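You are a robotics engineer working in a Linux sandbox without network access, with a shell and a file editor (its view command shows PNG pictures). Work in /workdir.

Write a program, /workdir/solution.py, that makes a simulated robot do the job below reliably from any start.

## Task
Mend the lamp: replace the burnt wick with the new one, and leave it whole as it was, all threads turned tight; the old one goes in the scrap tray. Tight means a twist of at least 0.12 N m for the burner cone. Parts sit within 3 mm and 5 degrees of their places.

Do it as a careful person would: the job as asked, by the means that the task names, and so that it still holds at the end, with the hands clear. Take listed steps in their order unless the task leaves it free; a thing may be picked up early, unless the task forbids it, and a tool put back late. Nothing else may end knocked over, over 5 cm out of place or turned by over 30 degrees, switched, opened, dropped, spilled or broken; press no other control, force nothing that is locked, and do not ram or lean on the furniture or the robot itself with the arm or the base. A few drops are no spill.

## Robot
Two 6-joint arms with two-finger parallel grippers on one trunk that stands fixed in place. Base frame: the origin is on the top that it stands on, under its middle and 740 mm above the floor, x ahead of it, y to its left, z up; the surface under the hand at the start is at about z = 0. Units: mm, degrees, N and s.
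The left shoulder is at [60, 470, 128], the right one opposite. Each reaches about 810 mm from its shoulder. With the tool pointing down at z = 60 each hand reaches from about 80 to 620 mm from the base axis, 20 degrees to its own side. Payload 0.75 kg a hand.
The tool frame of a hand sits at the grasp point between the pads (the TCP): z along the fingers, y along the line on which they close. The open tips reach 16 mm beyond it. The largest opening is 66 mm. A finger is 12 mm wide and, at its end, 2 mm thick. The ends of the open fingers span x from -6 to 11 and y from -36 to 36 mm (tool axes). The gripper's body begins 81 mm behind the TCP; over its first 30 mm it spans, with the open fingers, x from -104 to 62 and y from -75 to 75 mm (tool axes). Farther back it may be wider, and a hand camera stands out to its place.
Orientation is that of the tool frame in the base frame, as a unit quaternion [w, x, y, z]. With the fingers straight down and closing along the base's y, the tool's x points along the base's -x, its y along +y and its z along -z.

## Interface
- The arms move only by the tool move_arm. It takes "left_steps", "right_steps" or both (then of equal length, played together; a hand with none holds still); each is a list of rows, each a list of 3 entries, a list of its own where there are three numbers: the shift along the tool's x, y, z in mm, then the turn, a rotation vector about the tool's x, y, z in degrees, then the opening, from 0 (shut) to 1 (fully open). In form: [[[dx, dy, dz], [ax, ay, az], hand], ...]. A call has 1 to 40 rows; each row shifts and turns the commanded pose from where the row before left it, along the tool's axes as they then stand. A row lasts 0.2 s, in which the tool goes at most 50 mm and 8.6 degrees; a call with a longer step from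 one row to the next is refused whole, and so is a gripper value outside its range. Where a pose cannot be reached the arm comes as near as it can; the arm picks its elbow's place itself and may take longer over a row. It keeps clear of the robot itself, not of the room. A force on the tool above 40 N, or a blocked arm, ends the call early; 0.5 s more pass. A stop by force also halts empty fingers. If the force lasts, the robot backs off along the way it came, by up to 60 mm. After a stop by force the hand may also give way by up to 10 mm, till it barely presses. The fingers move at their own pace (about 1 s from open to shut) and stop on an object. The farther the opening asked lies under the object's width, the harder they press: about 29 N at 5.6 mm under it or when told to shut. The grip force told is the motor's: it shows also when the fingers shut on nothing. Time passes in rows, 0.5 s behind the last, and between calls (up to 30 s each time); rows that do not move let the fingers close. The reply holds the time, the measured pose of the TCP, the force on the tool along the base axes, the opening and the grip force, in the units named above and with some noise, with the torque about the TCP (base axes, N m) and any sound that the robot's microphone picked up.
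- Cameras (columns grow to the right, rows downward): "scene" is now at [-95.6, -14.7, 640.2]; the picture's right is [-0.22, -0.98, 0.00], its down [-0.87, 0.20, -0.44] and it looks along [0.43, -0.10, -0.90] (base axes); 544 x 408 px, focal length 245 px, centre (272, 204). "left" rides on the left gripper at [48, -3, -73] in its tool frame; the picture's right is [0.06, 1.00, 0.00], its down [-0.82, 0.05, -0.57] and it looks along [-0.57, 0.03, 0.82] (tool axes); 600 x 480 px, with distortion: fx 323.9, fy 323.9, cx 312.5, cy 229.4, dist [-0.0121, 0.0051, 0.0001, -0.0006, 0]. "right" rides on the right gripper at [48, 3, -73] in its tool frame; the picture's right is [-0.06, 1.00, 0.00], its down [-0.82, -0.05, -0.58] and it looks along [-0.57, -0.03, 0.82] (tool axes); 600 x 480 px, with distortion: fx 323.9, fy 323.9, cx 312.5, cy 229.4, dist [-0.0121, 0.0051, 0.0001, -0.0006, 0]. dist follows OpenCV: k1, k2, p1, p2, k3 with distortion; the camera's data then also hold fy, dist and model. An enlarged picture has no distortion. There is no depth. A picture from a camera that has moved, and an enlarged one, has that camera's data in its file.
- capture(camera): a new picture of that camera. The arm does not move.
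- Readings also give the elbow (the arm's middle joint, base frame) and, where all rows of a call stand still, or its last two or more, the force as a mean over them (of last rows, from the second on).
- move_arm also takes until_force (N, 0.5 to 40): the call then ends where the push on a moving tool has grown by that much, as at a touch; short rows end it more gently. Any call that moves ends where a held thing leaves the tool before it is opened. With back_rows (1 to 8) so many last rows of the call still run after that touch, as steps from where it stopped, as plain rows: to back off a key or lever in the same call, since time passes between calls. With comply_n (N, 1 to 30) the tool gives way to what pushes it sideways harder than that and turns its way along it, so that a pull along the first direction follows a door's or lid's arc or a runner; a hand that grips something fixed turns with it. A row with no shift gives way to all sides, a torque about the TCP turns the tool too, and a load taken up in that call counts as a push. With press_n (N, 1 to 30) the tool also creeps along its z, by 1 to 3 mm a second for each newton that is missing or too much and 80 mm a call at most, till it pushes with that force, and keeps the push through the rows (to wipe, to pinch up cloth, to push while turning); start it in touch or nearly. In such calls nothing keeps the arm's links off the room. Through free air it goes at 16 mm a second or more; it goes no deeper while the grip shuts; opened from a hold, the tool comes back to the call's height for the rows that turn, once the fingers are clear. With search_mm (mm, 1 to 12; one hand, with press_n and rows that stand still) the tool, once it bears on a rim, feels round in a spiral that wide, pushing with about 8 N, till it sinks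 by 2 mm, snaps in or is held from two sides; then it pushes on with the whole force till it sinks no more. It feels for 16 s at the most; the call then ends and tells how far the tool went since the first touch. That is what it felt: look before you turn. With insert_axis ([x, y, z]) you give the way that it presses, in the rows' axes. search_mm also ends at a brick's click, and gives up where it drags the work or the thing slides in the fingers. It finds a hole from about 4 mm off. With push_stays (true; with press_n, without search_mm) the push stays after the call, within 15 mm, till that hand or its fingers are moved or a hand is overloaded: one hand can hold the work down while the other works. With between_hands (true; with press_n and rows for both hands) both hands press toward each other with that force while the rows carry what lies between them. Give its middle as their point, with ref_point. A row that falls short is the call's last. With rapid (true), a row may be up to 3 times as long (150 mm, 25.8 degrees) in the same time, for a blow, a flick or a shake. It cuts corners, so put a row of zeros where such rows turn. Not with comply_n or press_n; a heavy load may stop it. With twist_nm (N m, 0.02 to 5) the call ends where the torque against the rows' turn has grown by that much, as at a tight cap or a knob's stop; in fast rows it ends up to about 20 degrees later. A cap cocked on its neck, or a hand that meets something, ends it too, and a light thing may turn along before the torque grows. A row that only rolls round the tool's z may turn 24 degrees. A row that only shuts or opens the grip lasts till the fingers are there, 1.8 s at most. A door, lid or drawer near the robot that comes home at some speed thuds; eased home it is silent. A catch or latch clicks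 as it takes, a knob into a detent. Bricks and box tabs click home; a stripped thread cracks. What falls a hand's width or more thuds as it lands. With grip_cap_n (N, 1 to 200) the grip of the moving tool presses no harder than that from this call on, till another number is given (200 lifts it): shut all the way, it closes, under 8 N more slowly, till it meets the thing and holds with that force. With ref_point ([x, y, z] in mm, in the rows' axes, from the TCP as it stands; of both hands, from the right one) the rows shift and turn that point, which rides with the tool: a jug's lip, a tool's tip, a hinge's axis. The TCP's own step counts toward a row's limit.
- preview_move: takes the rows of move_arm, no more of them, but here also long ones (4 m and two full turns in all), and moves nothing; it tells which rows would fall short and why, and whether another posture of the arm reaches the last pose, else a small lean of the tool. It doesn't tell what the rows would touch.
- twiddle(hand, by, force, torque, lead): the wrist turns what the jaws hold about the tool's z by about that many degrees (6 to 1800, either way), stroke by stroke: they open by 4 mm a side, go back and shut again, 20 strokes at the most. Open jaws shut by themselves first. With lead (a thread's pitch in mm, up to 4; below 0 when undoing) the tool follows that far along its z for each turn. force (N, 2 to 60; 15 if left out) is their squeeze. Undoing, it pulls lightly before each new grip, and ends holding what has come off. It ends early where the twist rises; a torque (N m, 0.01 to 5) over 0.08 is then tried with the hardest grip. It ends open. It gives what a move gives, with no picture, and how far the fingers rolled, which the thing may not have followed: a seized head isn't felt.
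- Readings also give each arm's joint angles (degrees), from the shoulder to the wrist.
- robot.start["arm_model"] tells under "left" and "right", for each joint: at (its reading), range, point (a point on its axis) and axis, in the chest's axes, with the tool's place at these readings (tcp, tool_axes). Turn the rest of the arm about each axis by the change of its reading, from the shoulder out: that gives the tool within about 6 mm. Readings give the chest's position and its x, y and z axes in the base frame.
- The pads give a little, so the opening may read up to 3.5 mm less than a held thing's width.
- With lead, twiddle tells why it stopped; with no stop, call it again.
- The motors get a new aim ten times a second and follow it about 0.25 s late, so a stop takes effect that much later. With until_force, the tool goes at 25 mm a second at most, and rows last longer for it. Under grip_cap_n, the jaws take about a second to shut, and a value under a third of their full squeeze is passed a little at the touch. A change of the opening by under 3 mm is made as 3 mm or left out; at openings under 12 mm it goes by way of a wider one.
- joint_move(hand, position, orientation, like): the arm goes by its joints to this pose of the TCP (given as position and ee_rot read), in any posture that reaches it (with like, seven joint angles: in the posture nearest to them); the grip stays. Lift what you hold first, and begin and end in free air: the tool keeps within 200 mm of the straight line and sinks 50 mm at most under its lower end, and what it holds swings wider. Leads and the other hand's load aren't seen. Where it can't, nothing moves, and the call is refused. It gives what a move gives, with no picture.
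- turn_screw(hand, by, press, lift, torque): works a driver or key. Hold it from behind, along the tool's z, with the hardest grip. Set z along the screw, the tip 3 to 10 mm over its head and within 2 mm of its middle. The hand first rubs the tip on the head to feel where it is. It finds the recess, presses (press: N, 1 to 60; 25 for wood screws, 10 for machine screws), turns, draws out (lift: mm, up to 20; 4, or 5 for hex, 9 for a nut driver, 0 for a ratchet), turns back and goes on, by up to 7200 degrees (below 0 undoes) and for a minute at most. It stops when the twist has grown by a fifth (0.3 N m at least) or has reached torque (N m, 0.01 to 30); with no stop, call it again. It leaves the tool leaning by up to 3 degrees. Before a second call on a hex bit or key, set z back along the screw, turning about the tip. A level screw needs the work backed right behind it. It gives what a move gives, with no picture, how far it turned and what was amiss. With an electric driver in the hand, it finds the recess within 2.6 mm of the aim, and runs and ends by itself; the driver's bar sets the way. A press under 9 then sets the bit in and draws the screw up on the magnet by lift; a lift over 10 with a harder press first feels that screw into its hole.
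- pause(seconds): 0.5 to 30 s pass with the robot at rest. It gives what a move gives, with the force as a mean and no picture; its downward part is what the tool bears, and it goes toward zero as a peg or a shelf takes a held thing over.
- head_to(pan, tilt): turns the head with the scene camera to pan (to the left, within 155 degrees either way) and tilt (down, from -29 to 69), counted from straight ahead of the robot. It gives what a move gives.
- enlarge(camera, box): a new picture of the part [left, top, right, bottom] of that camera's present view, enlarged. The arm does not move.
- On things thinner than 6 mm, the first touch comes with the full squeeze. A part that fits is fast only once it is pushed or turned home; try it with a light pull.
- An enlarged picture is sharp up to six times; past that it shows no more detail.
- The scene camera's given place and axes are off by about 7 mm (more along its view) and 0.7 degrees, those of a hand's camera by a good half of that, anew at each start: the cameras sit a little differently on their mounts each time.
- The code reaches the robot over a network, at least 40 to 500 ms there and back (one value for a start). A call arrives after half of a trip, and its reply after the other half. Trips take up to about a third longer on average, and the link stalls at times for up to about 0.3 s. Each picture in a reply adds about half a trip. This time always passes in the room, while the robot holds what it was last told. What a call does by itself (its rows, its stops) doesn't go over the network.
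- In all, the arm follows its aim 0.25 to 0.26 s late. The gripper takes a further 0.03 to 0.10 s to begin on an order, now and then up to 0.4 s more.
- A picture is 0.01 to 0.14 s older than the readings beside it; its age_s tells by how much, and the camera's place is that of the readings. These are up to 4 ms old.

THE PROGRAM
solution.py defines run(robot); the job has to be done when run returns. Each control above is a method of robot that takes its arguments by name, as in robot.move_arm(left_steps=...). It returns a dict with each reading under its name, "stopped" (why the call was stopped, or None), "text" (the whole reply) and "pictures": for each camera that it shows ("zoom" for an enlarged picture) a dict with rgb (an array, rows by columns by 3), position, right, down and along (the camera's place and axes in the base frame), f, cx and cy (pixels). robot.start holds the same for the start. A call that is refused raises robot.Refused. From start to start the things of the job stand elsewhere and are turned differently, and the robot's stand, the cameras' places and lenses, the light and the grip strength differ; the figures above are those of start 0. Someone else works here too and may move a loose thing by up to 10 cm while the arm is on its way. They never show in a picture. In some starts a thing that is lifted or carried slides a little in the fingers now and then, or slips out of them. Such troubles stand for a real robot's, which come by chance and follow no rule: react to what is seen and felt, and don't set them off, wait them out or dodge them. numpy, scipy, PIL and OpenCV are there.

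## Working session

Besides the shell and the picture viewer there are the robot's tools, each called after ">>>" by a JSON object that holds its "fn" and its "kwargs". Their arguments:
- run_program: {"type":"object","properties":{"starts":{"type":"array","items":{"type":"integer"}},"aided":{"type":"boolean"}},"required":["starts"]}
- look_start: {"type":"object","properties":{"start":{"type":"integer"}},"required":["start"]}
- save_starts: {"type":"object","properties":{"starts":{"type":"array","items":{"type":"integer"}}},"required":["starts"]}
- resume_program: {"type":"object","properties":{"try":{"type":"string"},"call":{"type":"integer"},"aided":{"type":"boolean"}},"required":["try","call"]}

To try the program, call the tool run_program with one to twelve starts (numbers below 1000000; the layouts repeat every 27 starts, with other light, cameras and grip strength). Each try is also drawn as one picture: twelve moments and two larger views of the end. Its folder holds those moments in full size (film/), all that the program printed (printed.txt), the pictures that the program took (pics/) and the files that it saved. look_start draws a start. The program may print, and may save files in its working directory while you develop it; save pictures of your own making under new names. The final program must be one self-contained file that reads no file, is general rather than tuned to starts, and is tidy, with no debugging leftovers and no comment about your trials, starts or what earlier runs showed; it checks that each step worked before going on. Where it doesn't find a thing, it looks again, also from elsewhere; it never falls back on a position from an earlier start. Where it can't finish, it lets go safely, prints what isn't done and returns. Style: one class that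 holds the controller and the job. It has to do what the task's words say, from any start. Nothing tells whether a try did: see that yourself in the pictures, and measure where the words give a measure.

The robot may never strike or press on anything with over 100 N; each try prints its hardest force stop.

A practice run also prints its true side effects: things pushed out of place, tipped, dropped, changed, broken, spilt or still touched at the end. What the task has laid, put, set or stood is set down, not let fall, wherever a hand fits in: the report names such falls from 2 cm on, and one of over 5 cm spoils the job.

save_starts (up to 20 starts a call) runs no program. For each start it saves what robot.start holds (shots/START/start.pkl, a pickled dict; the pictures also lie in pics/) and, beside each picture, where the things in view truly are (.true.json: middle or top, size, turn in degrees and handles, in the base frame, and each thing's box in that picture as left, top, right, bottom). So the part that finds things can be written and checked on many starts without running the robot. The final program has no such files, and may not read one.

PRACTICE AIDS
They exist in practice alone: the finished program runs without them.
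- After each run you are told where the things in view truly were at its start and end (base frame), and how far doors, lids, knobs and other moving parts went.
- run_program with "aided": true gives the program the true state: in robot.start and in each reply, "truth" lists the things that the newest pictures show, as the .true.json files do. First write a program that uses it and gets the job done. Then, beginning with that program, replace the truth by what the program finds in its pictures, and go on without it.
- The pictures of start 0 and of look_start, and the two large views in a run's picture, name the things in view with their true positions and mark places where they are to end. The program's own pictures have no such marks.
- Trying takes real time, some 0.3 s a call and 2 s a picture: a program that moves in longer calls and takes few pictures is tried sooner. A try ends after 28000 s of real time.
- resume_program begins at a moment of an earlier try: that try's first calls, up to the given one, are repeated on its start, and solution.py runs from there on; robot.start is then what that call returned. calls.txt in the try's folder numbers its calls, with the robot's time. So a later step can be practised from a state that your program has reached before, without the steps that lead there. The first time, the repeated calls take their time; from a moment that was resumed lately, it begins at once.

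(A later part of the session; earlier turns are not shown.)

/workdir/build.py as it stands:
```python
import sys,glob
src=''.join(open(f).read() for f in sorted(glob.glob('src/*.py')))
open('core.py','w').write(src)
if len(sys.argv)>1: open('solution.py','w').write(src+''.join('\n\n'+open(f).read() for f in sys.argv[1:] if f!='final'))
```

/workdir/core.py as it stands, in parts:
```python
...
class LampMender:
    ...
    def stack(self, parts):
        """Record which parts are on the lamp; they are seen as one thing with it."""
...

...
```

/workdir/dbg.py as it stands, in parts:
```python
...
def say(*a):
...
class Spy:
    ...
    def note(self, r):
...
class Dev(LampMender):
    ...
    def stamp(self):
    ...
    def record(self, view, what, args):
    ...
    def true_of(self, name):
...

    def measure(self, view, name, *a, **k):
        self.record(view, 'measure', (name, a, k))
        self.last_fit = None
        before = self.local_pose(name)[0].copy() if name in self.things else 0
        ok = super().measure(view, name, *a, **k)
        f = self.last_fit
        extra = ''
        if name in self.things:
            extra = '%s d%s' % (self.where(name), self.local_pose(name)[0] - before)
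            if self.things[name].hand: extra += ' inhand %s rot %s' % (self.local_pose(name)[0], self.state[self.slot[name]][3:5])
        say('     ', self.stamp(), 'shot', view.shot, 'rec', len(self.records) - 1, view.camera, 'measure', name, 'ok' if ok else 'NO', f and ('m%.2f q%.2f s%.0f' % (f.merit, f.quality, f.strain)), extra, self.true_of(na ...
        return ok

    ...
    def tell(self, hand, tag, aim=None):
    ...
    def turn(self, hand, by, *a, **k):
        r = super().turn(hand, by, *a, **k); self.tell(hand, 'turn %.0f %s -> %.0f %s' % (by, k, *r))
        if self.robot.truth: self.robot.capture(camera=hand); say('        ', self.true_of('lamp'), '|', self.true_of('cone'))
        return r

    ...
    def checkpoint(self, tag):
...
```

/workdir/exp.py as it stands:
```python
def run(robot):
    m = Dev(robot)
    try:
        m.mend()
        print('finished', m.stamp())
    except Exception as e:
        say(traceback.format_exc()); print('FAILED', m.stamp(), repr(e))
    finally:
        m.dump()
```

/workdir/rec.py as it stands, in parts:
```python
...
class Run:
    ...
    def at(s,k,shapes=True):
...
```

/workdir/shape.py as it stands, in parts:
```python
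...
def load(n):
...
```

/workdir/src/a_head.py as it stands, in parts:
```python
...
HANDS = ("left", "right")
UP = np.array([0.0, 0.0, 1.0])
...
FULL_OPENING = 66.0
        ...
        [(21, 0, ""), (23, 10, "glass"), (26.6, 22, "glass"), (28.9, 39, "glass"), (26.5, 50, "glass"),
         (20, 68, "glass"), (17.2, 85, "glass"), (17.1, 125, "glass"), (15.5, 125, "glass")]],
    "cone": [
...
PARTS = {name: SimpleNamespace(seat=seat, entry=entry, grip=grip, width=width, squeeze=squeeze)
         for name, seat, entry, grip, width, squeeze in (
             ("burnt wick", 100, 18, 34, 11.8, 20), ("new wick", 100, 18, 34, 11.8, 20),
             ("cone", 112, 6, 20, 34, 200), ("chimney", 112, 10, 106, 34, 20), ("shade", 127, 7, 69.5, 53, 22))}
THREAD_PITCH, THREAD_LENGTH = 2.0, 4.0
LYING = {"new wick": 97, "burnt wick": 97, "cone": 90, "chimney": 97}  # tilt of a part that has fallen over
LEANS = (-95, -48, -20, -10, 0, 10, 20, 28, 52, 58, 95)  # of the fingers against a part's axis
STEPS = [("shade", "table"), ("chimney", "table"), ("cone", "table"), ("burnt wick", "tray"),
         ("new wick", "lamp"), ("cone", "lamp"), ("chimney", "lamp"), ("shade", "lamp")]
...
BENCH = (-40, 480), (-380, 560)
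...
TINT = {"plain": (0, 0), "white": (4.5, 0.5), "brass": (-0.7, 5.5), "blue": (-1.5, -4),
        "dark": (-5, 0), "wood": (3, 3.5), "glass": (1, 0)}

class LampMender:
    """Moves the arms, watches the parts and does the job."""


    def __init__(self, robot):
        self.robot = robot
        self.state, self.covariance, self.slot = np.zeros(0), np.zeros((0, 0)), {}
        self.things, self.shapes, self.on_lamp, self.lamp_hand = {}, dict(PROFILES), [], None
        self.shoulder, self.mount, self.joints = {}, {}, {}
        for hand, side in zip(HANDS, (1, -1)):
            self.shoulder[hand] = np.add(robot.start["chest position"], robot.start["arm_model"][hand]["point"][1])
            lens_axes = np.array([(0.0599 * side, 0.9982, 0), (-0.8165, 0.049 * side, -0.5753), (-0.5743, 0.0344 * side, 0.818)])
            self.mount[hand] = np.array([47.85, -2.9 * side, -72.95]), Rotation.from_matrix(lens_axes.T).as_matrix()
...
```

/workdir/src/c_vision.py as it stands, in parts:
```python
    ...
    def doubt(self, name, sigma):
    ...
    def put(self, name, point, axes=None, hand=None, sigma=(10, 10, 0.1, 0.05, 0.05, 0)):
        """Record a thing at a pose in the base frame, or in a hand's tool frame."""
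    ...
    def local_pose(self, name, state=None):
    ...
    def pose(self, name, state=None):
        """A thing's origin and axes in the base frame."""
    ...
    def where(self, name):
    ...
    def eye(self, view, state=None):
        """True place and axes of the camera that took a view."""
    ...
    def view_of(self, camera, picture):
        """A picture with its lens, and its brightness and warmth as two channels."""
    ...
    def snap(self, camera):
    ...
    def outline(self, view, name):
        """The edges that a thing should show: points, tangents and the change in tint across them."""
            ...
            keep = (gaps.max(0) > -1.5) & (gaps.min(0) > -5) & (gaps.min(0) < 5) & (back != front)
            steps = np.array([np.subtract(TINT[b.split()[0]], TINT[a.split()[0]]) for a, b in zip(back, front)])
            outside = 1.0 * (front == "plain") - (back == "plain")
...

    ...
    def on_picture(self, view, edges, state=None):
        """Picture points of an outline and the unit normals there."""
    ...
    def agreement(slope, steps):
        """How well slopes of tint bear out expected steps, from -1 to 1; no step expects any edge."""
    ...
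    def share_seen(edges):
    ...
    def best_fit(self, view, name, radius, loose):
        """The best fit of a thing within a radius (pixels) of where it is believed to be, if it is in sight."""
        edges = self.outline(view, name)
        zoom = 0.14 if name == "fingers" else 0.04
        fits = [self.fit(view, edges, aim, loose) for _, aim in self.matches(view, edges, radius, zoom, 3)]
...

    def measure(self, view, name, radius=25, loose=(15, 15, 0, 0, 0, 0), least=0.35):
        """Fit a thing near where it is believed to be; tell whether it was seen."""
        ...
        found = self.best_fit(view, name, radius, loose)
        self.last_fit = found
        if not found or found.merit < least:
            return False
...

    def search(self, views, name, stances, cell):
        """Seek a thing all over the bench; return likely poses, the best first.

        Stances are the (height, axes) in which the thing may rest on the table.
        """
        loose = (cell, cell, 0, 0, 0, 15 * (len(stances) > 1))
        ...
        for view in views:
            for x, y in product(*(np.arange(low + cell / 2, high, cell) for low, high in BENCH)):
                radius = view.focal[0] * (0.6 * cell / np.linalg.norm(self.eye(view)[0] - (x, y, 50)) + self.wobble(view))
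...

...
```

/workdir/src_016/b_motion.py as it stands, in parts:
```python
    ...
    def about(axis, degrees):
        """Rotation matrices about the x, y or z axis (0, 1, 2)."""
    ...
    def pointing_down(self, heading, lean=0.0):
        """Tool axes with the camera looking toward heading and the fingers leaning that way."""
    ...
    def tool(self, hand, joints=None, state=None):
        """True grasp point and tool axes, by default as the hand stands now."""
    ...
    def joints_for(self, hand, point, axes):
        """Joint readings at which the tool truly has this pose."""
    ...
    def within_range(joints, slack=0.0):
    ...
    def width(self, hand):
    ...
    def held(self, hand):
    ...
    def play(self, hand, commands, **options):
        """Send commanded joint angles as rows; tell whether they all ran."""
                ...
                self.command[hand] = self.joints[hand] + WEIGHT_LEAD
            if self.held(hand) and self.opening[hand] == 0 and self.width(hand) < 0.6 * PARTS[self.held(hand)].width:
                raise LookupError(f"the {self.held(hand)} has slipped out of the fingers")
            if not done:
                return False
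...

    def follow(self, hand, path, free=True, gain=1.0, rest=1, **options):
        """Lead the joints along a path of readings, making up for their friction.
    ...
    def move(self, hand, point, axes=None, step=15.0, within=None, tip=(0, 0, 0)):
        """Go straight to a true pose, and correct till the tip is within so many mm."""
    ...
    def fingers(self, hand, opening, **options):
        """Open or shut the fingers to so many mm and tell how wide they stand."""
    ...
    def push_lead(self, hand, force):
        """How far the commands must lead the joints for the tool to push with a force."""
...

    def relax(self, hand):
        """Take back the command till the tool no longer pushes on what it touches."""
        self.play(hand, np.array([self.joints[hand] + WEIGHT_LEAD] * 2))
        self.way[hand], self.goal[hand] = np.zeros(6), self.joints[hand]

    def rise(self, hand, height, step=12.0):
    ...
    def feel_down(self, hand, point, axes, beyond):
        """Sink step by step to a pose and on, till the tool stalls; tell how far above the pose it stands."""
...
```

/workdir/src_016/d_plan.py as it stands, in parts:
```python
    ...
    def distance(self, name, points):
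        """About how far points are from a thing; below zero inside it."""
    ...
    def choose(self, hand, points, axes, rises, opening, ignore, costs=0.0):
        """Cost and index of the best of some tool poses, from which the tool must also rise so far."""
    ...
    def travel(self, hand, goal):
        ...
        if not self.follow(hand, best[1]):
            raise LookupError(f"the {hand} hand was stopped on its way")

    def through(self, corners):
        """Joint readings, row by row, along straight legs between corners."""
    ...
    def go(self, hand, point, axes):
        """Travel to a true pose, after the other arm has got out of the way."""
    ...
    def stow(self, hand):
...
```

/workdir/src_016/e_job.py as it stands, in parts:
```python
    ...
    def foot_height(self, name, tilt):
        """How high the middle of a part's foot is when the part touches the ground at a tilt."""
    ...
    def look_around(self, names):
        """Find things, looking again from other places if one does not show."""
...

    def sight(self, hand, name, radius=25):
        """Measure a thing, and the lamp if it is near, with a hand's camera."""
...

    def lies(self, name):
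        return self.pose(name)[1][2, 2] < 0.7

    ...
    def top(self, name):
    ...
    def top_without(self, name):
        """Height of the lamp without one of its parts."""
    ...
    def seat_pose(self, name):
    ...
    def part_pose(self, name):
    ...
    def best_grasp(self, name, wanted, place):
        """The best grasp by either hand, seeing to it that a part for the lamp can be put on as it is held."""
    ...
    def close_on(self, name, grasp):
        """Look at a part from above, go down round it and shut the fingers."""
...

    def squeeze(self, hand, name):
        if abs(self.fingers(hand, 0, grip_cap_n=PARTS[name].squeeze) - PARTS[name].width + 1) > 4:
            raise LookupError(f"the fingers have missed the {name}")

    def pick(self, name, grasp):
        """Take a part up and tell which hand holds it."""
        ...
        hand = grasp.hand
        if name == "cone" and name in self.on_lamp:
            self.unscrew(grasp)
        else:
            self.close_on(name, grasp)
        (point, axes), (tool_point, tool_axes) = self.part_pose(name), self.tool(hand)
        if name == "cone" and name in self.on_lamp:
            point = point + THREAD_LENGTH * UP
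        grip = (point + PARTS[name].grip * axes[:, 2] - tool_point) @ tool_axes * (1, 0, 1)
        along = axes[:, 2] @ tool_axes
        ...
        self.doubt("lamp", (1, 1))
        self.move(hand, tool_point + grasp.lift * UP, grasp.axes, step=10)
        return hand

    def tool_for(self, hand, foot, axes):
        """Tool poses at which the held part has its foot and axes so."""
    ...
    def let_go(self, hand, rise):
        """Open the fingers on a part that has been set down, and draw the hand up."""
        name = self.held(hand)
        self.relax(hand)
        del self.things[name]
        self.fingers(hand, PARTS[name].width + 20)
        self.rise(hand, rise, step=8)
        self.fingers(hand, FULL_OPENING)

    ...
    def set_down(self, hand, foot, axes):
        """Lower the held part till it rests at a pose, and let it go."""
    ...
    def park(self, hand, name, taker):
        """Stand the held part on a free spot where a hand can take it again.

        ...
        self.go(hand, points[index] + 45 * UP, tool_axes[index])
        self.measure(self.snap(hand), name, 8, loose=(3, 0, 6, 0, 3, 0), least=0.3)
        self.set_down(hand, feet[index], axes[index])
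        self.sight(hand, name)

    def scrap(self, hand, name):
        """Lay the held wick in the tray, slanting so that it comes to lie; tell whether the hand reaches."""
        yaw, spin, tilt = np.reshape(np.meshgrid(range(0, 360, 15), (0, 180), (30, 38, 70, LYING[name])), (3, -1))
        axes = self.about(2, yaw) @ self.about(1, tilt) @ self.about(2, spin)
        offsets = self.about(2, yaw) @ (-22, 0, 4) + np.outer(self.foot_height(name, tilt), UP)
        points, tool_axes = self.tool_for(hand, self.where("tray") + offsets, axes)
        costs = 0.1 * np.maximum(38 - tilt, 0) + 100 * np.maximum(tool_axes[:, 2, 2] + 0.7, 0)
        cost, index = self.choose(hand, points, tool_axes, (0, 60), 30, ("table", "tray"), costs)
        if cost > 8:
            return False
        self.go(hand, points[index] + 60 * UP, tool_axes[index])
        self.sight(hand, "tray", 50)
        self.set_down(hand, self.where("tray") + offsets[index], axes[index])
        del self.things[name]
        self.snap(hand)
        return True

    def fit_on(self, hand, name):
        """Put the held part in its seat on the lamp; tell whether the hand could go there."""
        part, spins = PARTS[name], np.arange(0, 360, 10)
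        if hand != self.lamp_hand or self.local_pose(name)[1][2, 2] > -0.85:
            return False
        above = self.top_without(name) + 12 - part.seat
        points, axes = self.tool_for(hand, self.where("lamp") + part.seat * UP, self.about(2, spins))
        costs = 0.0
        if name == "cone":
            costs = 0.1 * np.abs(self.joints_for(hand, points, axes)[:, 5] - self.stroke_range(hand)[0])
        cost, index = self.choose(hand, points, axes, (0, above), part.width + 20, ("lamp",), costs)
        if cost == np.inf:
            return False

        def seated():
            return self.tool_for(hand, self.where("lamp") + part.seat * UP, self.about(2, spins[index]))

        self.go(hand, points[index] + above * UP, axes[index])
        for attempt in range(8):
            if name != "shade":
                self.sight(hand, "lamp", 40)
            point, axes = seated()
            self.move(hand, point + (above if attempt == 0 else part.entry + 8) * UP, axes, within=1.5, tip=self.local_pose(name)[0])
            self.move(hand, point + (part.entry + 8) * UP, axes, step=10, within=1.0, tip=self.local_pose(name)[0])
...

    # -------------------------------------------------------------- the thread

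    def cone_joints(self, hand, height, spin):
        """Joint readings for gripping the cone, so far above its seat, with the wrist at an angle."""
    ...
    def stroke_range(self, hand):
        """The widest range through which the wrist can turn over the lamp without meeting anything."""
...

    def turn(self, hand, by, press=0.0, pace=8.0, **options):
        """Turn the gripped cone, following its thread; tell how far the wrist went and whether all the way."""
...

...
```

View /workdir/pics/a.png

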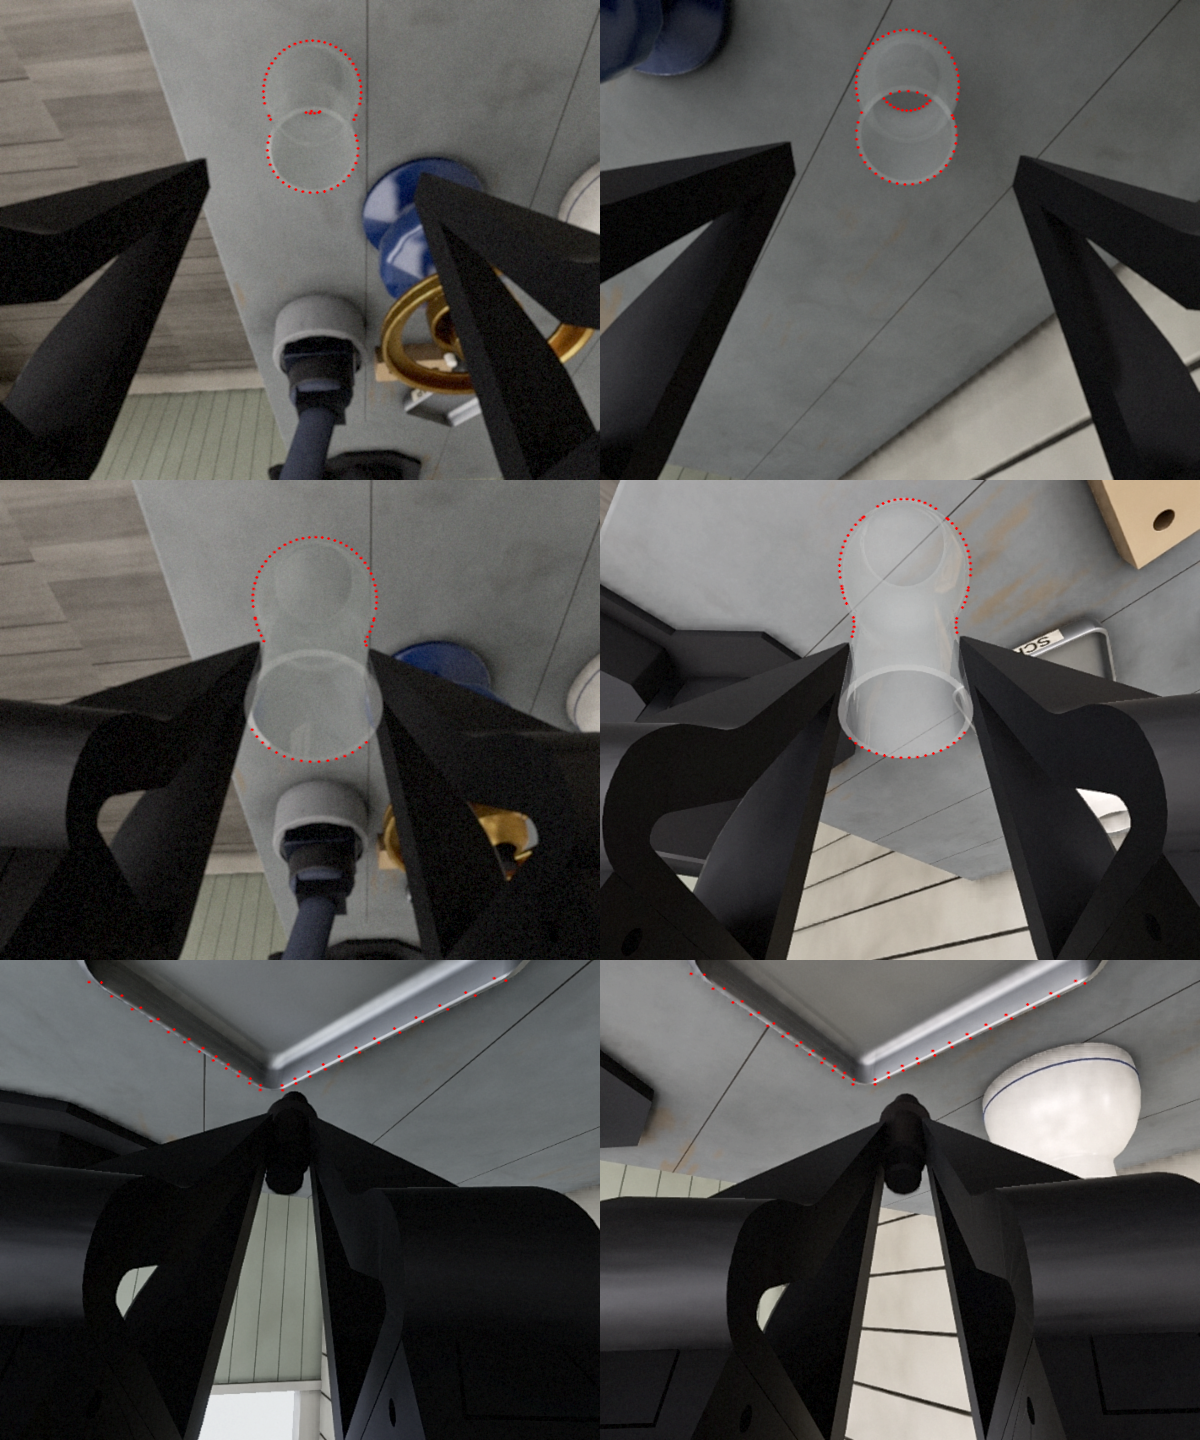

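```bash
cd /workdir && python3 - <<'E'
s=open('src/a_head.py').read()
s=s.replace('(15.5, 125, "glass")','(15.5, 125, "glass rim")').replace('"dark": (-5, 0), "wood": (3, 3.5), "glass": (1, 0)}','"dark": (-5, 0), "glass": (1, 0), "glass rim": (2, 0)}')
open('src/a_head.py','w').write(s)
s=open('src/c_vision.py').read()
s=s.replace('np.subtract(TINT[b.split()[0]], TINT[a.split()[0]])','np.subtract(TINT[b], TINT[a])')
open('src/c_vision.py','w').write(s)
E
python3 build.py; cat > /tmp/v1.py <<'E'
import sys; sys.path.insert(0,'/workdir')
from rec import *
def signed(m,v,name,f):
    e=m.outline(v,name); uv,nr=m.on_picture(v,e,f.state)
    t=[cv2.remap(v.tint,np.float32(uv+nr*k)[:,None],None,cv2.INTER_CUBIC)[:,0] for k in (-1,1)]
    st,sc=m.agreement((t[1]-t[0])/2,e.steps); g=e.steps.any(1)
    return sc[g].mean()*m.share_seen(e),(sc[g].mean()/np.abs(sc[g]).mean())*m.share_seen(e)
rng=np.random.default_rng(0); res={}
for n in ('016_start9','016_start0','016_start6','016_start14','016_start2'):
    r=Run(n)
    for i,x in enumerate(r.recs):
        if x['what']!='measure' or x['args'][0]=='fingers' or x['shot']<7: continue
        name=x['args'][0]; m,v,rr=r.at(i,shapes=False); m.stack(m.on_lamp)
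        m.doubt(v.camera,[0]*6+[2,2,3]); a,kw=rr['args'][1:]; loose=kw.get('loose',(15,15,0,0,0,0)); held=m.things[name].hand
        f=m.best_fit(v,name,25,loose); d=res.setdefault(name+(' held' if held else ''),([],[]))
        if f: d[0].append((f.merit,*signed(m,v,name,f)))
        if not held:
            keep=m.state.copy()
            for k in range(2):
                m.state=keep.copy(); an=rng.uniform(0,6.3); m.state[m.slot[name][:2]]+=90*np.array([np.cos(an),np.sin(an)])
                f=m.best_fit(v,name,50,loose)
                if f and np.linalg.norm(f.state[m.slot[name][:2]]-keep[m.slot[name][:2]])>15: d[1].append((f.merit,*signed(m,v,name,f)))
for k,(a,b) in res.items():
    if a: print('%-16s'%k,'true',len(a),'min',np.min(a,0),'med',np.median(a,0),'| false',len(b),np.max(b,0) if b else '')
E
python3 /tmp/v1.py
```

```text
lamp             true 49 min [0.49 0.43 0.71] med [0.6  0.61 0.95] | false 92 [0.19 0.17 0.75]
shade held       true 5 min [0.65 0.66 0.96] med [0.67 0.67 0.96] | false 0 
shade            true 5 min [0.76 0.79 1.  ] med [0.79 0.8  1.  ] | false 10 [0.14 0.12 0.68]
chimney held     true 5 min [0.31 0.31 0.86] med [0.37 0.36 0.94] | false 0 
chimney          true 5 min [0.37 0.37 0.97] med [0.48 0.47 1.  ] | false 6 [0.16 0.12 0.55]
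cone held        true 2 min [0.43 0.48 0.83] med [0.45 0.48 0.85] | false 0 
cone             true 2 min [0.67 0.7  1.  ] med [0.68 0.7  1.  ] | false 2 [0.08 0.09 0.62]
burnt wick held  true 2 min [0.5  0.54 0.63] med [0.51 0.55 0.64] | false 0 
tray             true 2 min [0.36 0.48 0.8 ] med [0.38 0.5  0.81] | false 3 [0.14 0.12 0.41]
new wick         true 3 min [0.6  0.63 0.94] med [0.69 0.75 1.  ] | false 4 [0.15 0.12 0.68]
```

```bash
cd /workdir && python3 - <<'E'
s=open('src/c_vision.py').read()
def rep(a,b,n=1):
    global s
    assert s.count(a)>=1,a
    s=s.replace(a,b)
rep('zoom = 0.14 if name == "fingers" else 0.04','zoom = 0.14 if name == "fingers" else 0.04 + 0.01 * loose[2]')
rep('least=0.35):','least=0.23):')
rep('''        self.last_fit = found
''','')
rep('''    def search(self, views, name, stances, cell):
        """Seek a thing all over the bench; return likely poses, the best first.

        Stances are the (height, axes) in which the thing may rest on the table.
''','''    def search(self, views, name, stances, cell, area=BENCH):
        """Seek a thing all over an area, cell by cell; return scores and likely poses, the best first.

        Stances are the (height, axes) in which the thing may rest there.
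''')
rep('for low, high in BENCH))','for low, high in area))')
open('src/c_vision.py','w').write(s)

s=open('src/b_motion.py').read()
rep('''            if self.held(hand) and self.opening[hand] == 0 and self.width(hand) < 0.6 * PARTS[self.held(hand)].width:
                raise LookupError(f"the {self.held(hand)} has slipped out of the fingers")
''','''            name = self.held(hand)
            if name and self.width(hand) < 0.6 * PARTS[name].width:
                del self.things[name]
                raise LookupError(name, "has slipped out of the fingers")
''')
open('src/b_motion.py','w').write(s)

s=open('src/d_plan.py').read()
rep('''raise LookupError(f"the {hand} hand was stopped on its way")''','''raise LookupError("lamp", f"or something else has stopped the {hand} hand")''')
open('src/d_plan.py','w').write(s)

s=open('src/a_head.py').read()
rep('("burnt wick", 100, 18, 34, 11.8, 20), ("new wick", 100, 18, 34, 11.8, 20)','("burnt wick", 100, 18, 36, 11.8, 20), ("new wick", 100, 18, 36, 11.8, 20)')
rep('("cone", 112, 6, 20, 34, 200)','("cone", 112, 6, 20.5, 34, 200)')
rep('THREAD_PITCH, THREAD_LENGTH = 2.0, 4.0','THREAD_PITCH, THREAD_LENGTH = 2.0, 4.0\nTHREAD_ANGLE = 360 * THREAD_LENGTH / THREAD_PITCH\nTRAY_FLOOR = 4.0')
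rep('''does the job."""


''','''does the job.

    A LookupError(thing, what happened) is a mishap after which the thing is
    sought again and the step is tried anew; a RuntimeError ends the job.
    """

''')
open('src/a_head.py','w').write(s)

s=open('src/e_job.py').read()
a=s.index('    def sight('); b=s.index('    def lies(')
s=s[:a]+'''    def look(self, hand):
        """A view from a hand's camera, after checking in it how the hand holds its load."""
        view = self.snap(hand)
        if self.held(hand):
            self.measure(view, self.held(hand), 20, loose=(3, 0, 6, 0, 3, 0))
        return view

    def sight(self, hand, name, radius=25):
        """Measure a thing with a hand's camera and return the view."""
        view = self.look(hand)
        if not self.measure(view, name, radius, loose=(15, 15, 0, 0, 0, 10 * (name == "tray" or self.lies(name)))):
            raise LookupError(name, "is not where it was")
        return view

    def inspect(self, hand, name):
        """Go to where a thing is in plain view, measure it and return the view."""
        back, height = (210, 250) if self.held(hand) == "shade" else (15, 190 if name == "tray" else self.top(name) + 60)
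        axes = self.pointing_down(np.arange(0, 360, 15))
        points = self.where(name) + height * UP + back * axes[..., 0]
        cost, index = self.choose(hand, points, axes, (0,), self.width(hand), ())
        if cost < np.inf:
            self.go(hand, points[index], axes[index])
        return self.sight(hand, name, 60)

    def sits(self, view, name):
        """Whether a view shows a part upright in its seat."""
        self.put(name, *self.seat_pose(name), sigma=(0,) * 6)
        found = self.best_fit(view, name, 12, (1.5, 1.5, 1.5, 1.5, 1.5, 0))
        del self.things[name]
        return bool(found) and found.merit > 0.23

    def in_tray(self, view, name):
        """Whether a view shows a part in the tray."""
        stances = [(height + TRAY_FLOOR, axes) for lying in (True, False) for height, axes in self.stances(name, lying)]
        found = self.search([view], name, stances, 120, [(middle - 60, middle + 60) for middle in self.where("tray")[:2]])
        return any(score > 0.3 and self.distance("tray", point + self.top(name) / 2 * axes[:, 2] * (1, 1, 0)) < -3
                   for score, (point, axes) in found)

'''+s[b:]
rep('''    def squeeze(self, hand, name):
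        if abs(self.fingers(hand, 0, grip_cap_n=PARTS[name].squeeze) - PARTS[name].width + 1) > 4:
            raise LookupError(f"the fingers have missed the {name}")
''','''    def squeeze(self, hand, name):
        self.relax(hand)
        if abs(self.fingers(hand, 0, grip_cap_n=PARTS[name].squeeze) - PARTS[name].width + 1) > 4.5:
            raise LookupError(name, "has been missed by the fingers")
''')
rep('''        if name == "cone" and name in self.on_lamp:
            self.unscrew(grasp)
        else:
            self.close_on(name, grasp)
        (point, axes), (tool_point, tool_axes) = self.part_pose(name), self.tool(hand)
        if name == "cone" and name in self.on_lamp:
            point = point + THREAD_LENGTH * UP
''','''        raised = 0.0
        if name == "cone" and name in self.on_lamp:
            raised = self.unscrew(grasp)
        else:
            self.close_on(name, grasp)
        (point, axes), (tool_point, tool_axes) = self.part_pose(name), self.tool(hand)
        point = point + raised * UP
''')
rep('''tool_point + grasp.lift * UP, grasp.axes''','''tool_point + (grasp.lift - raised) * UP, grasp.axes''')
rep('''        self.measure(self.snap(hand), name, 8, loose=(3, 0, 6, 0, 3, 0), least=0.3)
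''','''        self.look(hand)
''')
a=s.index('    def scrap(')
s=s[:a]+'''    def scrap(self, hand, name):
        """Lay the held wick in the tray, slanting so that it comes to lie; tell whether the hand reaches."""
        yaw, spin, tilt = np.reshape(np.meshgrid(range(0, 360, 15), (0, 180), (30, 38, 70, LYING[name])), (3, -1))
        axes = self.about(2, yaw) @ self.about(1, tilt) @ self.about(2, spin)
        offsets = self.about(2, yaw) @ (-22, 0, TRAY_FLOOR) + np.outer(self.foot_height(name, tilt), UP)
        for looked in (False, True):
            points, tool_axes = self.tool_for(hand, self.where("tray") + offsets, axes)
            costs = 0.1 * np.maximum(38 - tilt, 0) + 100 * np.maximum(tool_axes[:, 2, 2] + 0.7, 0)
            cost, index = self.choose(hand, points, tool_axes, (0, 60), 30, ("table", "tray"), costs)
            if cost > 8 + 2 * looked:
                return False
            if not looked:
                self.inspect(hand, "tray")
        self.go(hand, points[index] + 60 * UP, tool_axes[index])
        self.set_down(hand, self.where("tray") + offsets[index], axes[index])
        del self.things[name]
        if not self.in_tray(self.inspect(hand, "tray"), name):
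            raise LookupError(name, "does not show in the tray")
        return True

    def fit_on(self, hand, name):
        """Put the held part in its seat on the lamp; tell whether the hand could go there."""
        part, spins = PARTS[name], self.about(2, np.arange(0, 360, 10))
        if hand != self.lamp_hand or self.local_pose(name)[1][2, 2] > -0.85:
            return False
        if name == "shade":
            self.inspect(hand, "lamp")
        above = self.top_without(name) + 12 - part.seat
        points, axes = self.tool_for(hand, self.seat_pose(name)[0], spins)
        costs = 0.0
        if name == "cone":
            costs = 0.1 * np.abs(self.joints_for(hand, points, axes)[:, 5] - self.stroke_range(hand)[0])
        cost, index = self.choose(hand, points, axes, (0, above), part.width + 20, ("lamp",), costs)
        if cost == np.inf:
            return False
        self.go(hand, points[index] + above * UP, axes[index])
        self.seat(hand, name, spins[index], above)
        if name == "cone":
            self.screw_on(hand)
        self.let_go(hand, max(self.top_without(name), part.seat + self.top(name)) + 40 - self.tool(hand)[0][2])
        self.doubt("lamp", (1, 1))
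        if not self.sits(self.sight(hand, "lamp"), name):
            raise LookupError(name, "does not show in its seat")
        self.stack(self.on_lamp + [name])
        return True

    def seat(self, hand, name, spin, above):
        """Lower the held part into its seat from so far above; if it stands on the rim, try a little beside."""
        entry = PARTS[name].entry
        rest = THREAD_LENGTH * (name == "cone")

        def hover(height, aside, within):
            point, axes = self.tool_for(hand, self.seat_pose(name)[0] + aside, spin)
            self.move(hand, point + height * UP, axes, step=8, within=within, tip=self.local_pose(name)[0])
            return point + rest * UP, axes

        def aim(radius):
            return self.look(hand) if name == "shade" else self.sight(hand, "lamp", radius)

        aim(50)
        hover(above, 0, 1.5)
        for attempt in range(10):
            aside = self.about(2, 137 * attempt) @ (np.sqrt(attempt), 0, 0)
            hover(rest + entry + 8, aside, 1.0)
            aim(20)
            point, axes = hover(rest + entry + 3, aside, 0.7)
            if self.feel_down(hand, point, axes, 8) < 0.5 * entry:
                return
            self.relax(hand)
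            self.rise(hand, 6, step=5)
        raise RuntimeError(f"the {name} does not go into its seat")

'''+s[s.index('    # -------------------------------------------------------------- the thread'):s.index('    def turn(')]+'''    def turn(self, hand, by, press, pace, **options):
        """Turn the gripped cone along its thread, pressing the lamp down so that it does not turn too.

        Tells how far the wrist went and whether it went all the way.
        """
        start, (point, axes) = self.joints[hand], self.tool(hand)
        change = self.joints_for(hand, point - THREAD_PITCH * by / 360 * UP, axes) - start + by * np.eye(6)[5]
        lead = self.push_lead(hand, -press * UP)
        self.play(hand, np.array([start + lead] * 2))
        count = int(abs(by) / pace) + 1
        done = self.play(hand, start + lead + np.outer(np.r_[1:count + 1, count] / count, change), **options)
        self.relax(hand)
        return abs(self.joints[hand][5] - start[5]), done

    def regrip(self, hand, height, spin):
        """Let the cone go, turn the wrist back and grip it again."""
        self.fingers(hand, 46)
        self.follow(hand, self.through([self.joints[hand], self.cone_joints(hand, height + 2, spin)]))
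        self.doubt("lamp", (1, 1))
        self.sight(hand, "lamp", 20)
        self.move(hand, *self.tool(hand, self.cone_joints(hand, height, spin)), step=5, within=0.8)
        self.squeeze(hand, "cone")

    def unscrew(self, grasp):
        """Grip the cone, turn it off its thread and lift it a little; tell how far above its seat it is."""
        hand, needed = grasp.hand, THREAD_ANGLE + 90
        low, high = self.stroke_range(hand)
        grasp.axes = self.tool(hand, self.cone_joints(hand, 0, high))[1]
        self.close_on("cone", grasp)
        turned = self.turn(hand, -40, 6, 4)[0]
        while turned < 4 * THREAD_ANGLE:
            turned += self.turn(hand, max(low - self.joints[hand][5], turned - needed), 3, 8)[0]
            if turned > needed - 10:
                point, grasp.axes = self.tool(hand)
                self.rise(hand, 10, step=5)
                lamp = self.best_fit(self.snap(hand), "lamp", 25, (3, 3, 10, 0, 0, 0))
                if not lamp or self.pose("lamp", lamp.state)[0][2] < 4:
                    return THREAD_LENGTH + self.tool(hand)[0][2] - point[2]
                self.move(hand, point, step=3)
                self.relax(hand)
                needed += high - low
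            self.regrip(hand, min(THREAD_PITCH * turned / 360, THREAD_LENGTH), high)
        raise RuntimeError("the cone does not come off its thread")

    def screw_on(self, hand):
        """Turn the cone down its thread till it meets its seat, then tighten it."""
        low, high = self.stroke_range(hand)
        cone, turned = self.things.pop("cone"), 0.0
        self.stack(self.on_lamp + ["cone"])
        self.relax(hand)
        while turned < 2.5 * THREAD_ANGLE:
            angle, free = self.turn(hand, high - self.joints[hand][5], 4, 5, twist_nm=0.1)
            turned += angle
            if not free:
                break
            self.regrip(hand, max(THREAD_LENGTH - THREAD_PITCH * turned / 360, 0), low)
        for _ in range(3):
            if not self.turn(hand, 20, 6, 1, twist_nm=0.2)[1]:
                break
        self.stack(self.on_lamp[:-1])
        self.things["cone"] = cone

    # ----------------------------------------------------------------- the job

    def bring(self, name, place):
        """Take a part to the table, the tray or the lamp, by way of the table if it must change hands."""
        wanted = self.lamp_hand
        for _ in range(10):
            try:
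                hand = self.things[name].hand if name in self.things else None
                hand = hand or self.pick(name, self.best_grasp(name, wanted, place))
                if place == "table":
                    return self.park(hand, name, wanted)
                if self.scrap(hand, name) if place == "tray" else self.fit_on(hand, name):
                    return
                if place == "tray":
                    wanted = HANDS[hand == "left"]
                self.park(hand, name, wanted)
            except LookupError as mishap:
                print("The", *mishap.args)
                self.recover(mishap.args[0])
        raise RuntimeError(f"the {name} could not be brought to the {place}")

    def back_off(self):
        """Free the fingers of what they have not taken hold of, and draw low hands straight up."""
        for hand in HANDS:
            if not self.held(hand):
                self.fingers(hand, self.width(hand) + 20)
            point, axes = self.tool(hand)
            heights = [height for height in (30, 60, 90, 140) if point[2] + height < 330
                       and self.within_range(self.joints_for(hand, point + height * UP, axes))]
            if heights:
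                self.rise(hand, heights[-1])

    def recover(self, name):
        """After a mishap, find the thing again: in its seat on the lamp, or anywhere on the table."""
        self.back_off()
        if name in self.on_lamp:
            name = "lamp"
        if name in PARTS and all(PARTS[other].seat <= PARTS[name].seat for other in self.on_lamp):
            self.fingers(self.lamp_hand, FULL_OPENING)
            if self.sits(self.inspect(self.lamp_hand, "lamp"), name):
                return self.stack(self.on_lamp + [name])
        self.look_around([name])

    def mend(self):
        self.stack(["burnt wick", "cone", "chimney", "shade"])
        for hand in HANDS:
            self.measure(self.view_of(hand, self.robot.start["pictures"][hand]), "fingers", 40)
        self.look_around(["lamp", "leaflet", "tray", "block", "new wick"])
        self.lamp_hand = min(HANDS, key=lambda hand: np.linalg.norm(self.where("lamp") - self.shoulder[hand]))
        for name, place in STEPS:
            self.bring(name, place)
        for hand in HANDS:
            self.stow(hand)
'''
open('src/e_job.py','w').write(s)

s=open('dbg.py').read()
rep('''    def measure(self, view, name, *a, **k):''','''    def best_fit(self, *a):
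        self.last_fit = super().best_fit(*a); return self.last_fit

    def sits(self, view, name):
        self.record(view, 'sits', (name,)); r = super().sits(view, name); f = self.last_fit
        say('     ', self.stamp(), 'shot', view.shot, 'sits', name, r, f and 'm%.2f q%.2f s%.0f d%s' % (f.merit, f.quality, f.strain, (f.state - self.state)[self.slot[name]]), self.true_of(name), '|', self.true_of('lamp')); return r

    def in_tray(self, view, name):
        self.record(view, 'in_tray', (name,)); r = super().in_tray(view, name); say('      in_tray', r, self.true_of(name)); return r

    def recover(self, name):
        say('  #### recover', name, traceback.format_exc().splitlines()[-1]); return super().recover(name)

    def seat(self, hand, name, *a):
        self.checkpoint('seat_' + name.replace(' ', '')); super().seat(hand, name, *a); self.checkpoint('seated_' + name.replace(' ', ''))

    def measure(self, view, name, *a, **k):''')
rep('''    def relax(self, hand):
        self.tell(hand, 'before relax'); super().relax(hand)
''','''    def relax(self, hand):
        r, p = self.reading, self.tool(hand)[0]; super().relax(hand)
        say('    relax: F', r[hand + '_contact_force'], 'Tz', r[hand + '_ft_torque'][2], 'moved', self.tool(hand)[0] - p)
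''')
rep("""'turn %.0f %s -> %.0f %s' % (by, k, *r)""","""'turn %.0f %s %s -> %.0f %s' % (by, a, k, *r)""")
open('dbg.py','w').write(s)
E
python3 build.py dbg.py exp.py && python3 -c "import solution" && cat fake.py | head -60
```

```text
"""Kinematic stand-in for planner checks."""
from core import *
import pickle,json,sys,time,traceback
np.set_printoptions(precision=0,suppress=True,linewidth=200)
class Fake:
    def __init__(s,n):
        s.start=pickle.load(open(f'shots/{n}/start.pkl','rb')); s.r={k:v for k,v in s.start.items() if k!='pictures'}; s.w=0; s.t=0; s.calls=0
        s.pose={h:(np.array(s.r[h+'_position'],float),Rotation.from_quat(np.roll(s.r[h+'_ee_rot'],-1)).as_matrix()) for h in HANDS}
    def move_arm(s,left_steps=None,right_steps=None,**k):
        h='left' if left_steps else 'right'; rows=left_steps or right_steps; p,A=s.pose[h]
        for d,a,o in rows:
            assert np.linalg.norm(d)<=50 and np.linalg.norm(a)<=24
            p=p+A@d; A=A@Rotation.from_rotvec(a,degrees=True).as_matrix()
        s.pose[h]=p,A; s.t+=.2*len(rows)+.8; s.calls+=1
        m=s.m; q=m.solve(h,p,A); old=m.joints[h]
        c=q-WEIGHT_LEAD; q=np.clip(old,c-FRICTION_LEAD,c+FRICTION_LEAD); p,A=m.links(h,q)[2:]
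        r=dict(s.r); r[h+'_position']=p; r[h+'_ee_rot']=np.roll(Rotation.from_matrix(A).as_quat(),1); r[h+'_grip_width']=66*o if o else s.w
        r['stopped']='twist' if 'twist_nm' in k and s.twists>1 else None; s.twists=getattr(s,'twists',0)+('twist_nm' in k)*(len(rows)>2); r['text']=''; s.r=r
        return r
class Dry(LampMender):
    def snap(s,c): return None
    def measure(s,*a,**k): return True
    def view_of(s,*a): return None
    def squeeze(s,h,n): s.robot.w=PARTS[n].width-1; super().squeeze(h,n)
    def feel_down(s,h,p,A,b): s.move(h,p,A); return 0
    def look_around(s,names):
        s.survey()
        for n in names: s.put(n,*s.T[n])
    def choose(s,h,points,axes,rises,opening,ignore,costs=0.):
        r=super().choose(h,points,axes,rises,opening,ignore,costs); len(rises)==2 and s.note.append('%s%.1f'%(h[0],r[0])); return r
    def pick(s,n,g): s.note.append('%s%.1f/%.0f'%(g.hand[0].upper(),g.cost,np.degrees(np.arccos(-g.axes[2,2])))); return super().pick(n,g)
    def bring(s,n,p): s.note.append('|'+n[:3]); super().bring(n,p)
    def park(s,h,n,t): super().park(h,n,t); s.note.append('@%d,%d'%tuple(s.where(n)[:2].round(-1)))
    def stroke_range(s,h): r=super().stroke_range(h); s.note.append(str(r) if np.ptp(r)<300 else ''); return r
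def layout(n):
    T={}
    for c in ('scene','left','right'):
        for t in json.load(open(f'shots/{n}/pics/000_{c}.true.json'))['things']: T[t['name']]=t
    o={}
    for k,t in (('lamp','blue lamp base'),('leaflet','leaflet'),('tray','scrap tray'),('new wick','new wick')):
        t=T.get(t) or dict(centre=[400,450],yaw=-90); o[k]=np.r_[t.get('centre',t.get('top'))[:2],0.],LampMender.about(2,t['yaw'])
        if t.get('tilt'): A=LampMender.about(2,-93)@LampMender.about(1,97); o[k]=np.r_[t['centre'][:2],7.8]-26*A[:,2],A
    y=[y for y in (-70,-120,-170,-20,30) if all(np.hypot(*(o[k][0][:2]-(110,y)))>d for k,d in (('lamp',100),('tray',85),('new wick',40)))]
    o['block']=np.array([110,(y or [-400])[0],0.]),np.eye(3)
    return o
if __name__=='__main__':
  for n in map(int,sys.argv[1:]):
    f=Fake(n); m=Dry(f); f.m=m; f.twists=0; m.T=layout(n); m.note=[]; t=time.time()
    try: m.mend(); r='ok'
    except (RuntimeError,LookupError) as e: r=repr(e)
    print(n,r,'%.0fs sim %.0fs %d calls'%(time.time()-t,f.t,f.calls),*[x for x in m.note if x],flush=True)
```

```bash
cd /workdir && python3 - <<'E'
s=open('src/e_job.py').read()
def rep(a,b,n=1):
    global s
    assert s.count(a)>=1,a
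    s=s.replace(a,b)
a=s.index('    def inspect('); b=s.index('    def in_tray(')
s=s[:a]+'''    def face(self, hand, name):
        """Go to where the lamp or the tray is in plain view of a hand's camera."""
        back, height = (210, 250) if self.held(hand) == "shade" else (15, 190 if name == "tray" else self.top(name) + 90)
        axes = self.pointing_down(np.arange(0, 360, 15))
        points = self.where(name) + height * UP + back * axes[..., 0]
        cost, index = self.choose(hand, points, axes, (0,), self.width(hand), ())
        if cost < np.inf:
            self.go(hand, points[index], axes[index])

    def sits(self, view, name):
        """Whether a view shows a part upright in its seat; if so it counts as on the lamp."""
        others = self.on_lamp
        self.stack(others + [name])
        self.measure(view, "lamp", 40)
        self.stack(others)
        self.put(name, *self.seat_pose(name), sigma=(0,) * 6)
        found = self.best_fit(view, name, 12, (1.5, 1.5, 1.5, 1.5, 1.5, 0))
        del self.things[name]
        if found and found.merit > 0.23:
            self.stack(others + [name])
        return name in self.on_lamp

'''+s[b:]
rep('''                self.inspect(hand, "tray")
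''','''                self.face(hand, "tray")
                self.sight(hand, "tray", 60)
''')
rep('''        if not self.in_tray(self.inspect(hand, "tray"), name):''','''        self.face(hand, "tray")
        if not self.in_tray(self.sight(hand, "tray"), name):''')
rep('''            self.inspect(hand, "lamp")
''','''            self.face(hand, "lamp")
            self.sight(hand, "lamp", 60)
''')
rep('''        if not self.sits(self.sight(hand, "lamp"), name):
            raise LookupError(name, "does not show in its seat")
        self.stack(self.on_lamp + [name])
''','''        if not self.sits(self.snap(hand), name):
            raise LookupError(name, "does not show in its seat")
''')
rep('''        wanted = self.lamp_hand
        for _ in range(10):
            try:
''','''        wanted, missing = self.lamp_hand, []
        for _ in range(10):
            try:
                while missing:
                    self.recover(missing[-1])
                    missing.pop()
''')
rep('''                self.recover(mishap.args[0])
''','''                missing.append(mishap.args[0])
''')
rep('''            if self.sits(self.inspect(self.lamp_hand, "lamp"), name):
                return self.stack(self.on_lamp + [name])
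''','''            self.face(self.lamp_hand, "lamp")
            if self.sits(self.snap(self.lamp_hand), name):
                return
''')
open('src/e_job.py','w').write(s)
s=open('fake.py').read()
rep('''    def view_of(s,*a): return None
''','''    def view_of(s,*a): return None
    def best_fit(s,*a): return None
    def in_tray(s,*a): return True
    def sits(s,v,n): s.stack(s.on_lamp+[n]); return True
''')
rep("len(rises)==2 and s.note.append('%s%.1f'%(h[0],r[0]))","len(rises)<=2 and s.note.append('%s%.1f'%(h[0]*(3-len(rises)),r[0]))")
open('fake.py','w').write(s)
E
python3 build.py dbg.py exp.py && (python3 fake.py $(seq 0 13) > /tmp/f1 2>&1 & python3 fake.py $(seq 14 26) > /tmp/f2 2>&1; wait; cat /tmp/f1 /tmp/f2 | cut -c1-330 | grep -v ' ok ' ; cat /tmp/f1 /tmp/f2 | grep -c ' ok '; cat /tmp/f1 /tmp/f2 | grep -o '\(ll\|rr\)[0-9.inf]*' | sort | uniq -c | tr '\n' ' '; head -5 /tmp/f1 | cut -c1-330)
```

```text
27
     27 ll      17 ll0.0      10 ll0.1      40 llinf      12 rr0.0       2 rr0.2 0 ok 1s sim 446s 197 calls |sha L0.0/0 l0.6 @40,180 |chi L0.0/0 l0.6 @380,180 |con L0.0/0 l1.5 @360,60 |bur L0.0/0 l1.8 llinf l1.8 llinf |new L1.4/10 l0.0 |con L0.1/0 l0.9 |chi L0.1/0 l0.0 |sha L0.1/0 ll0.0 l0.0
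1 ok 1s sim 479s 206 calls |sha L0.0/0 l4.5 @260,-40 |chi L0.0/0 l2.9 @160,300 |con L0.0/0 l5.5 @160,0 |bur L0.0/0 linf l6.3 @100,0 R0.3/0 r0.1 rr0.0 r0.1 rr0.0 |new L0.0/0 l0.0 |con L0.3/0 l0.8 |chi L0.6/0 l0.0 |sha L1.0/0 ll0.1 l0.0
2 ok 1s sim 442s 195 calls |sha L0.0/0 l0.5 @280,100 |chi L0.0/0 l0.6 @240,240 |con L0.0/0 l2.2 @180,20 |bur L0.0/0 l1.3 llinf l1.3 llinf |new L1.2/0 l0.0 |con L0.1/0 l1.2 |chi L0.0/0 l0.0 |sha L0.0/0 ll0.1 l0.0
3 ok 1s sim 440s 192 calls |sha L0.0/0 l1.1 @240,320 |chi L0.0/0 l0.9 @280,40 |con L0.0/0 l1.7 @20,240 |bur L0.0/0 l2.6 llinf l2.6 llinf |new L0.1/0 l0.0 |con L0.9/0 l1.2 |chi L0.0/0 l0.0 |sha L0.5/0 ll0.0 l0.0
4 ok 1s sim 530s 227 calls |sha L0.1/0 l1.7 @240,340 |chi L0.1/0 l1.4 @300,40 |con L0.2/0 l0.6 @160,40 |bur L0.2/0 l0.4 ll0.0 l0.4 ll0.0 |new R16.0/2 r5.2 @300,-140 R13.3/39 r3.3 @240,-40 L0.6/0 l0.1 |con L0.2/0 l0.8 |chi L0.1/0 l0.1 |sha L0.8/0 ll0.1 l0.1
```

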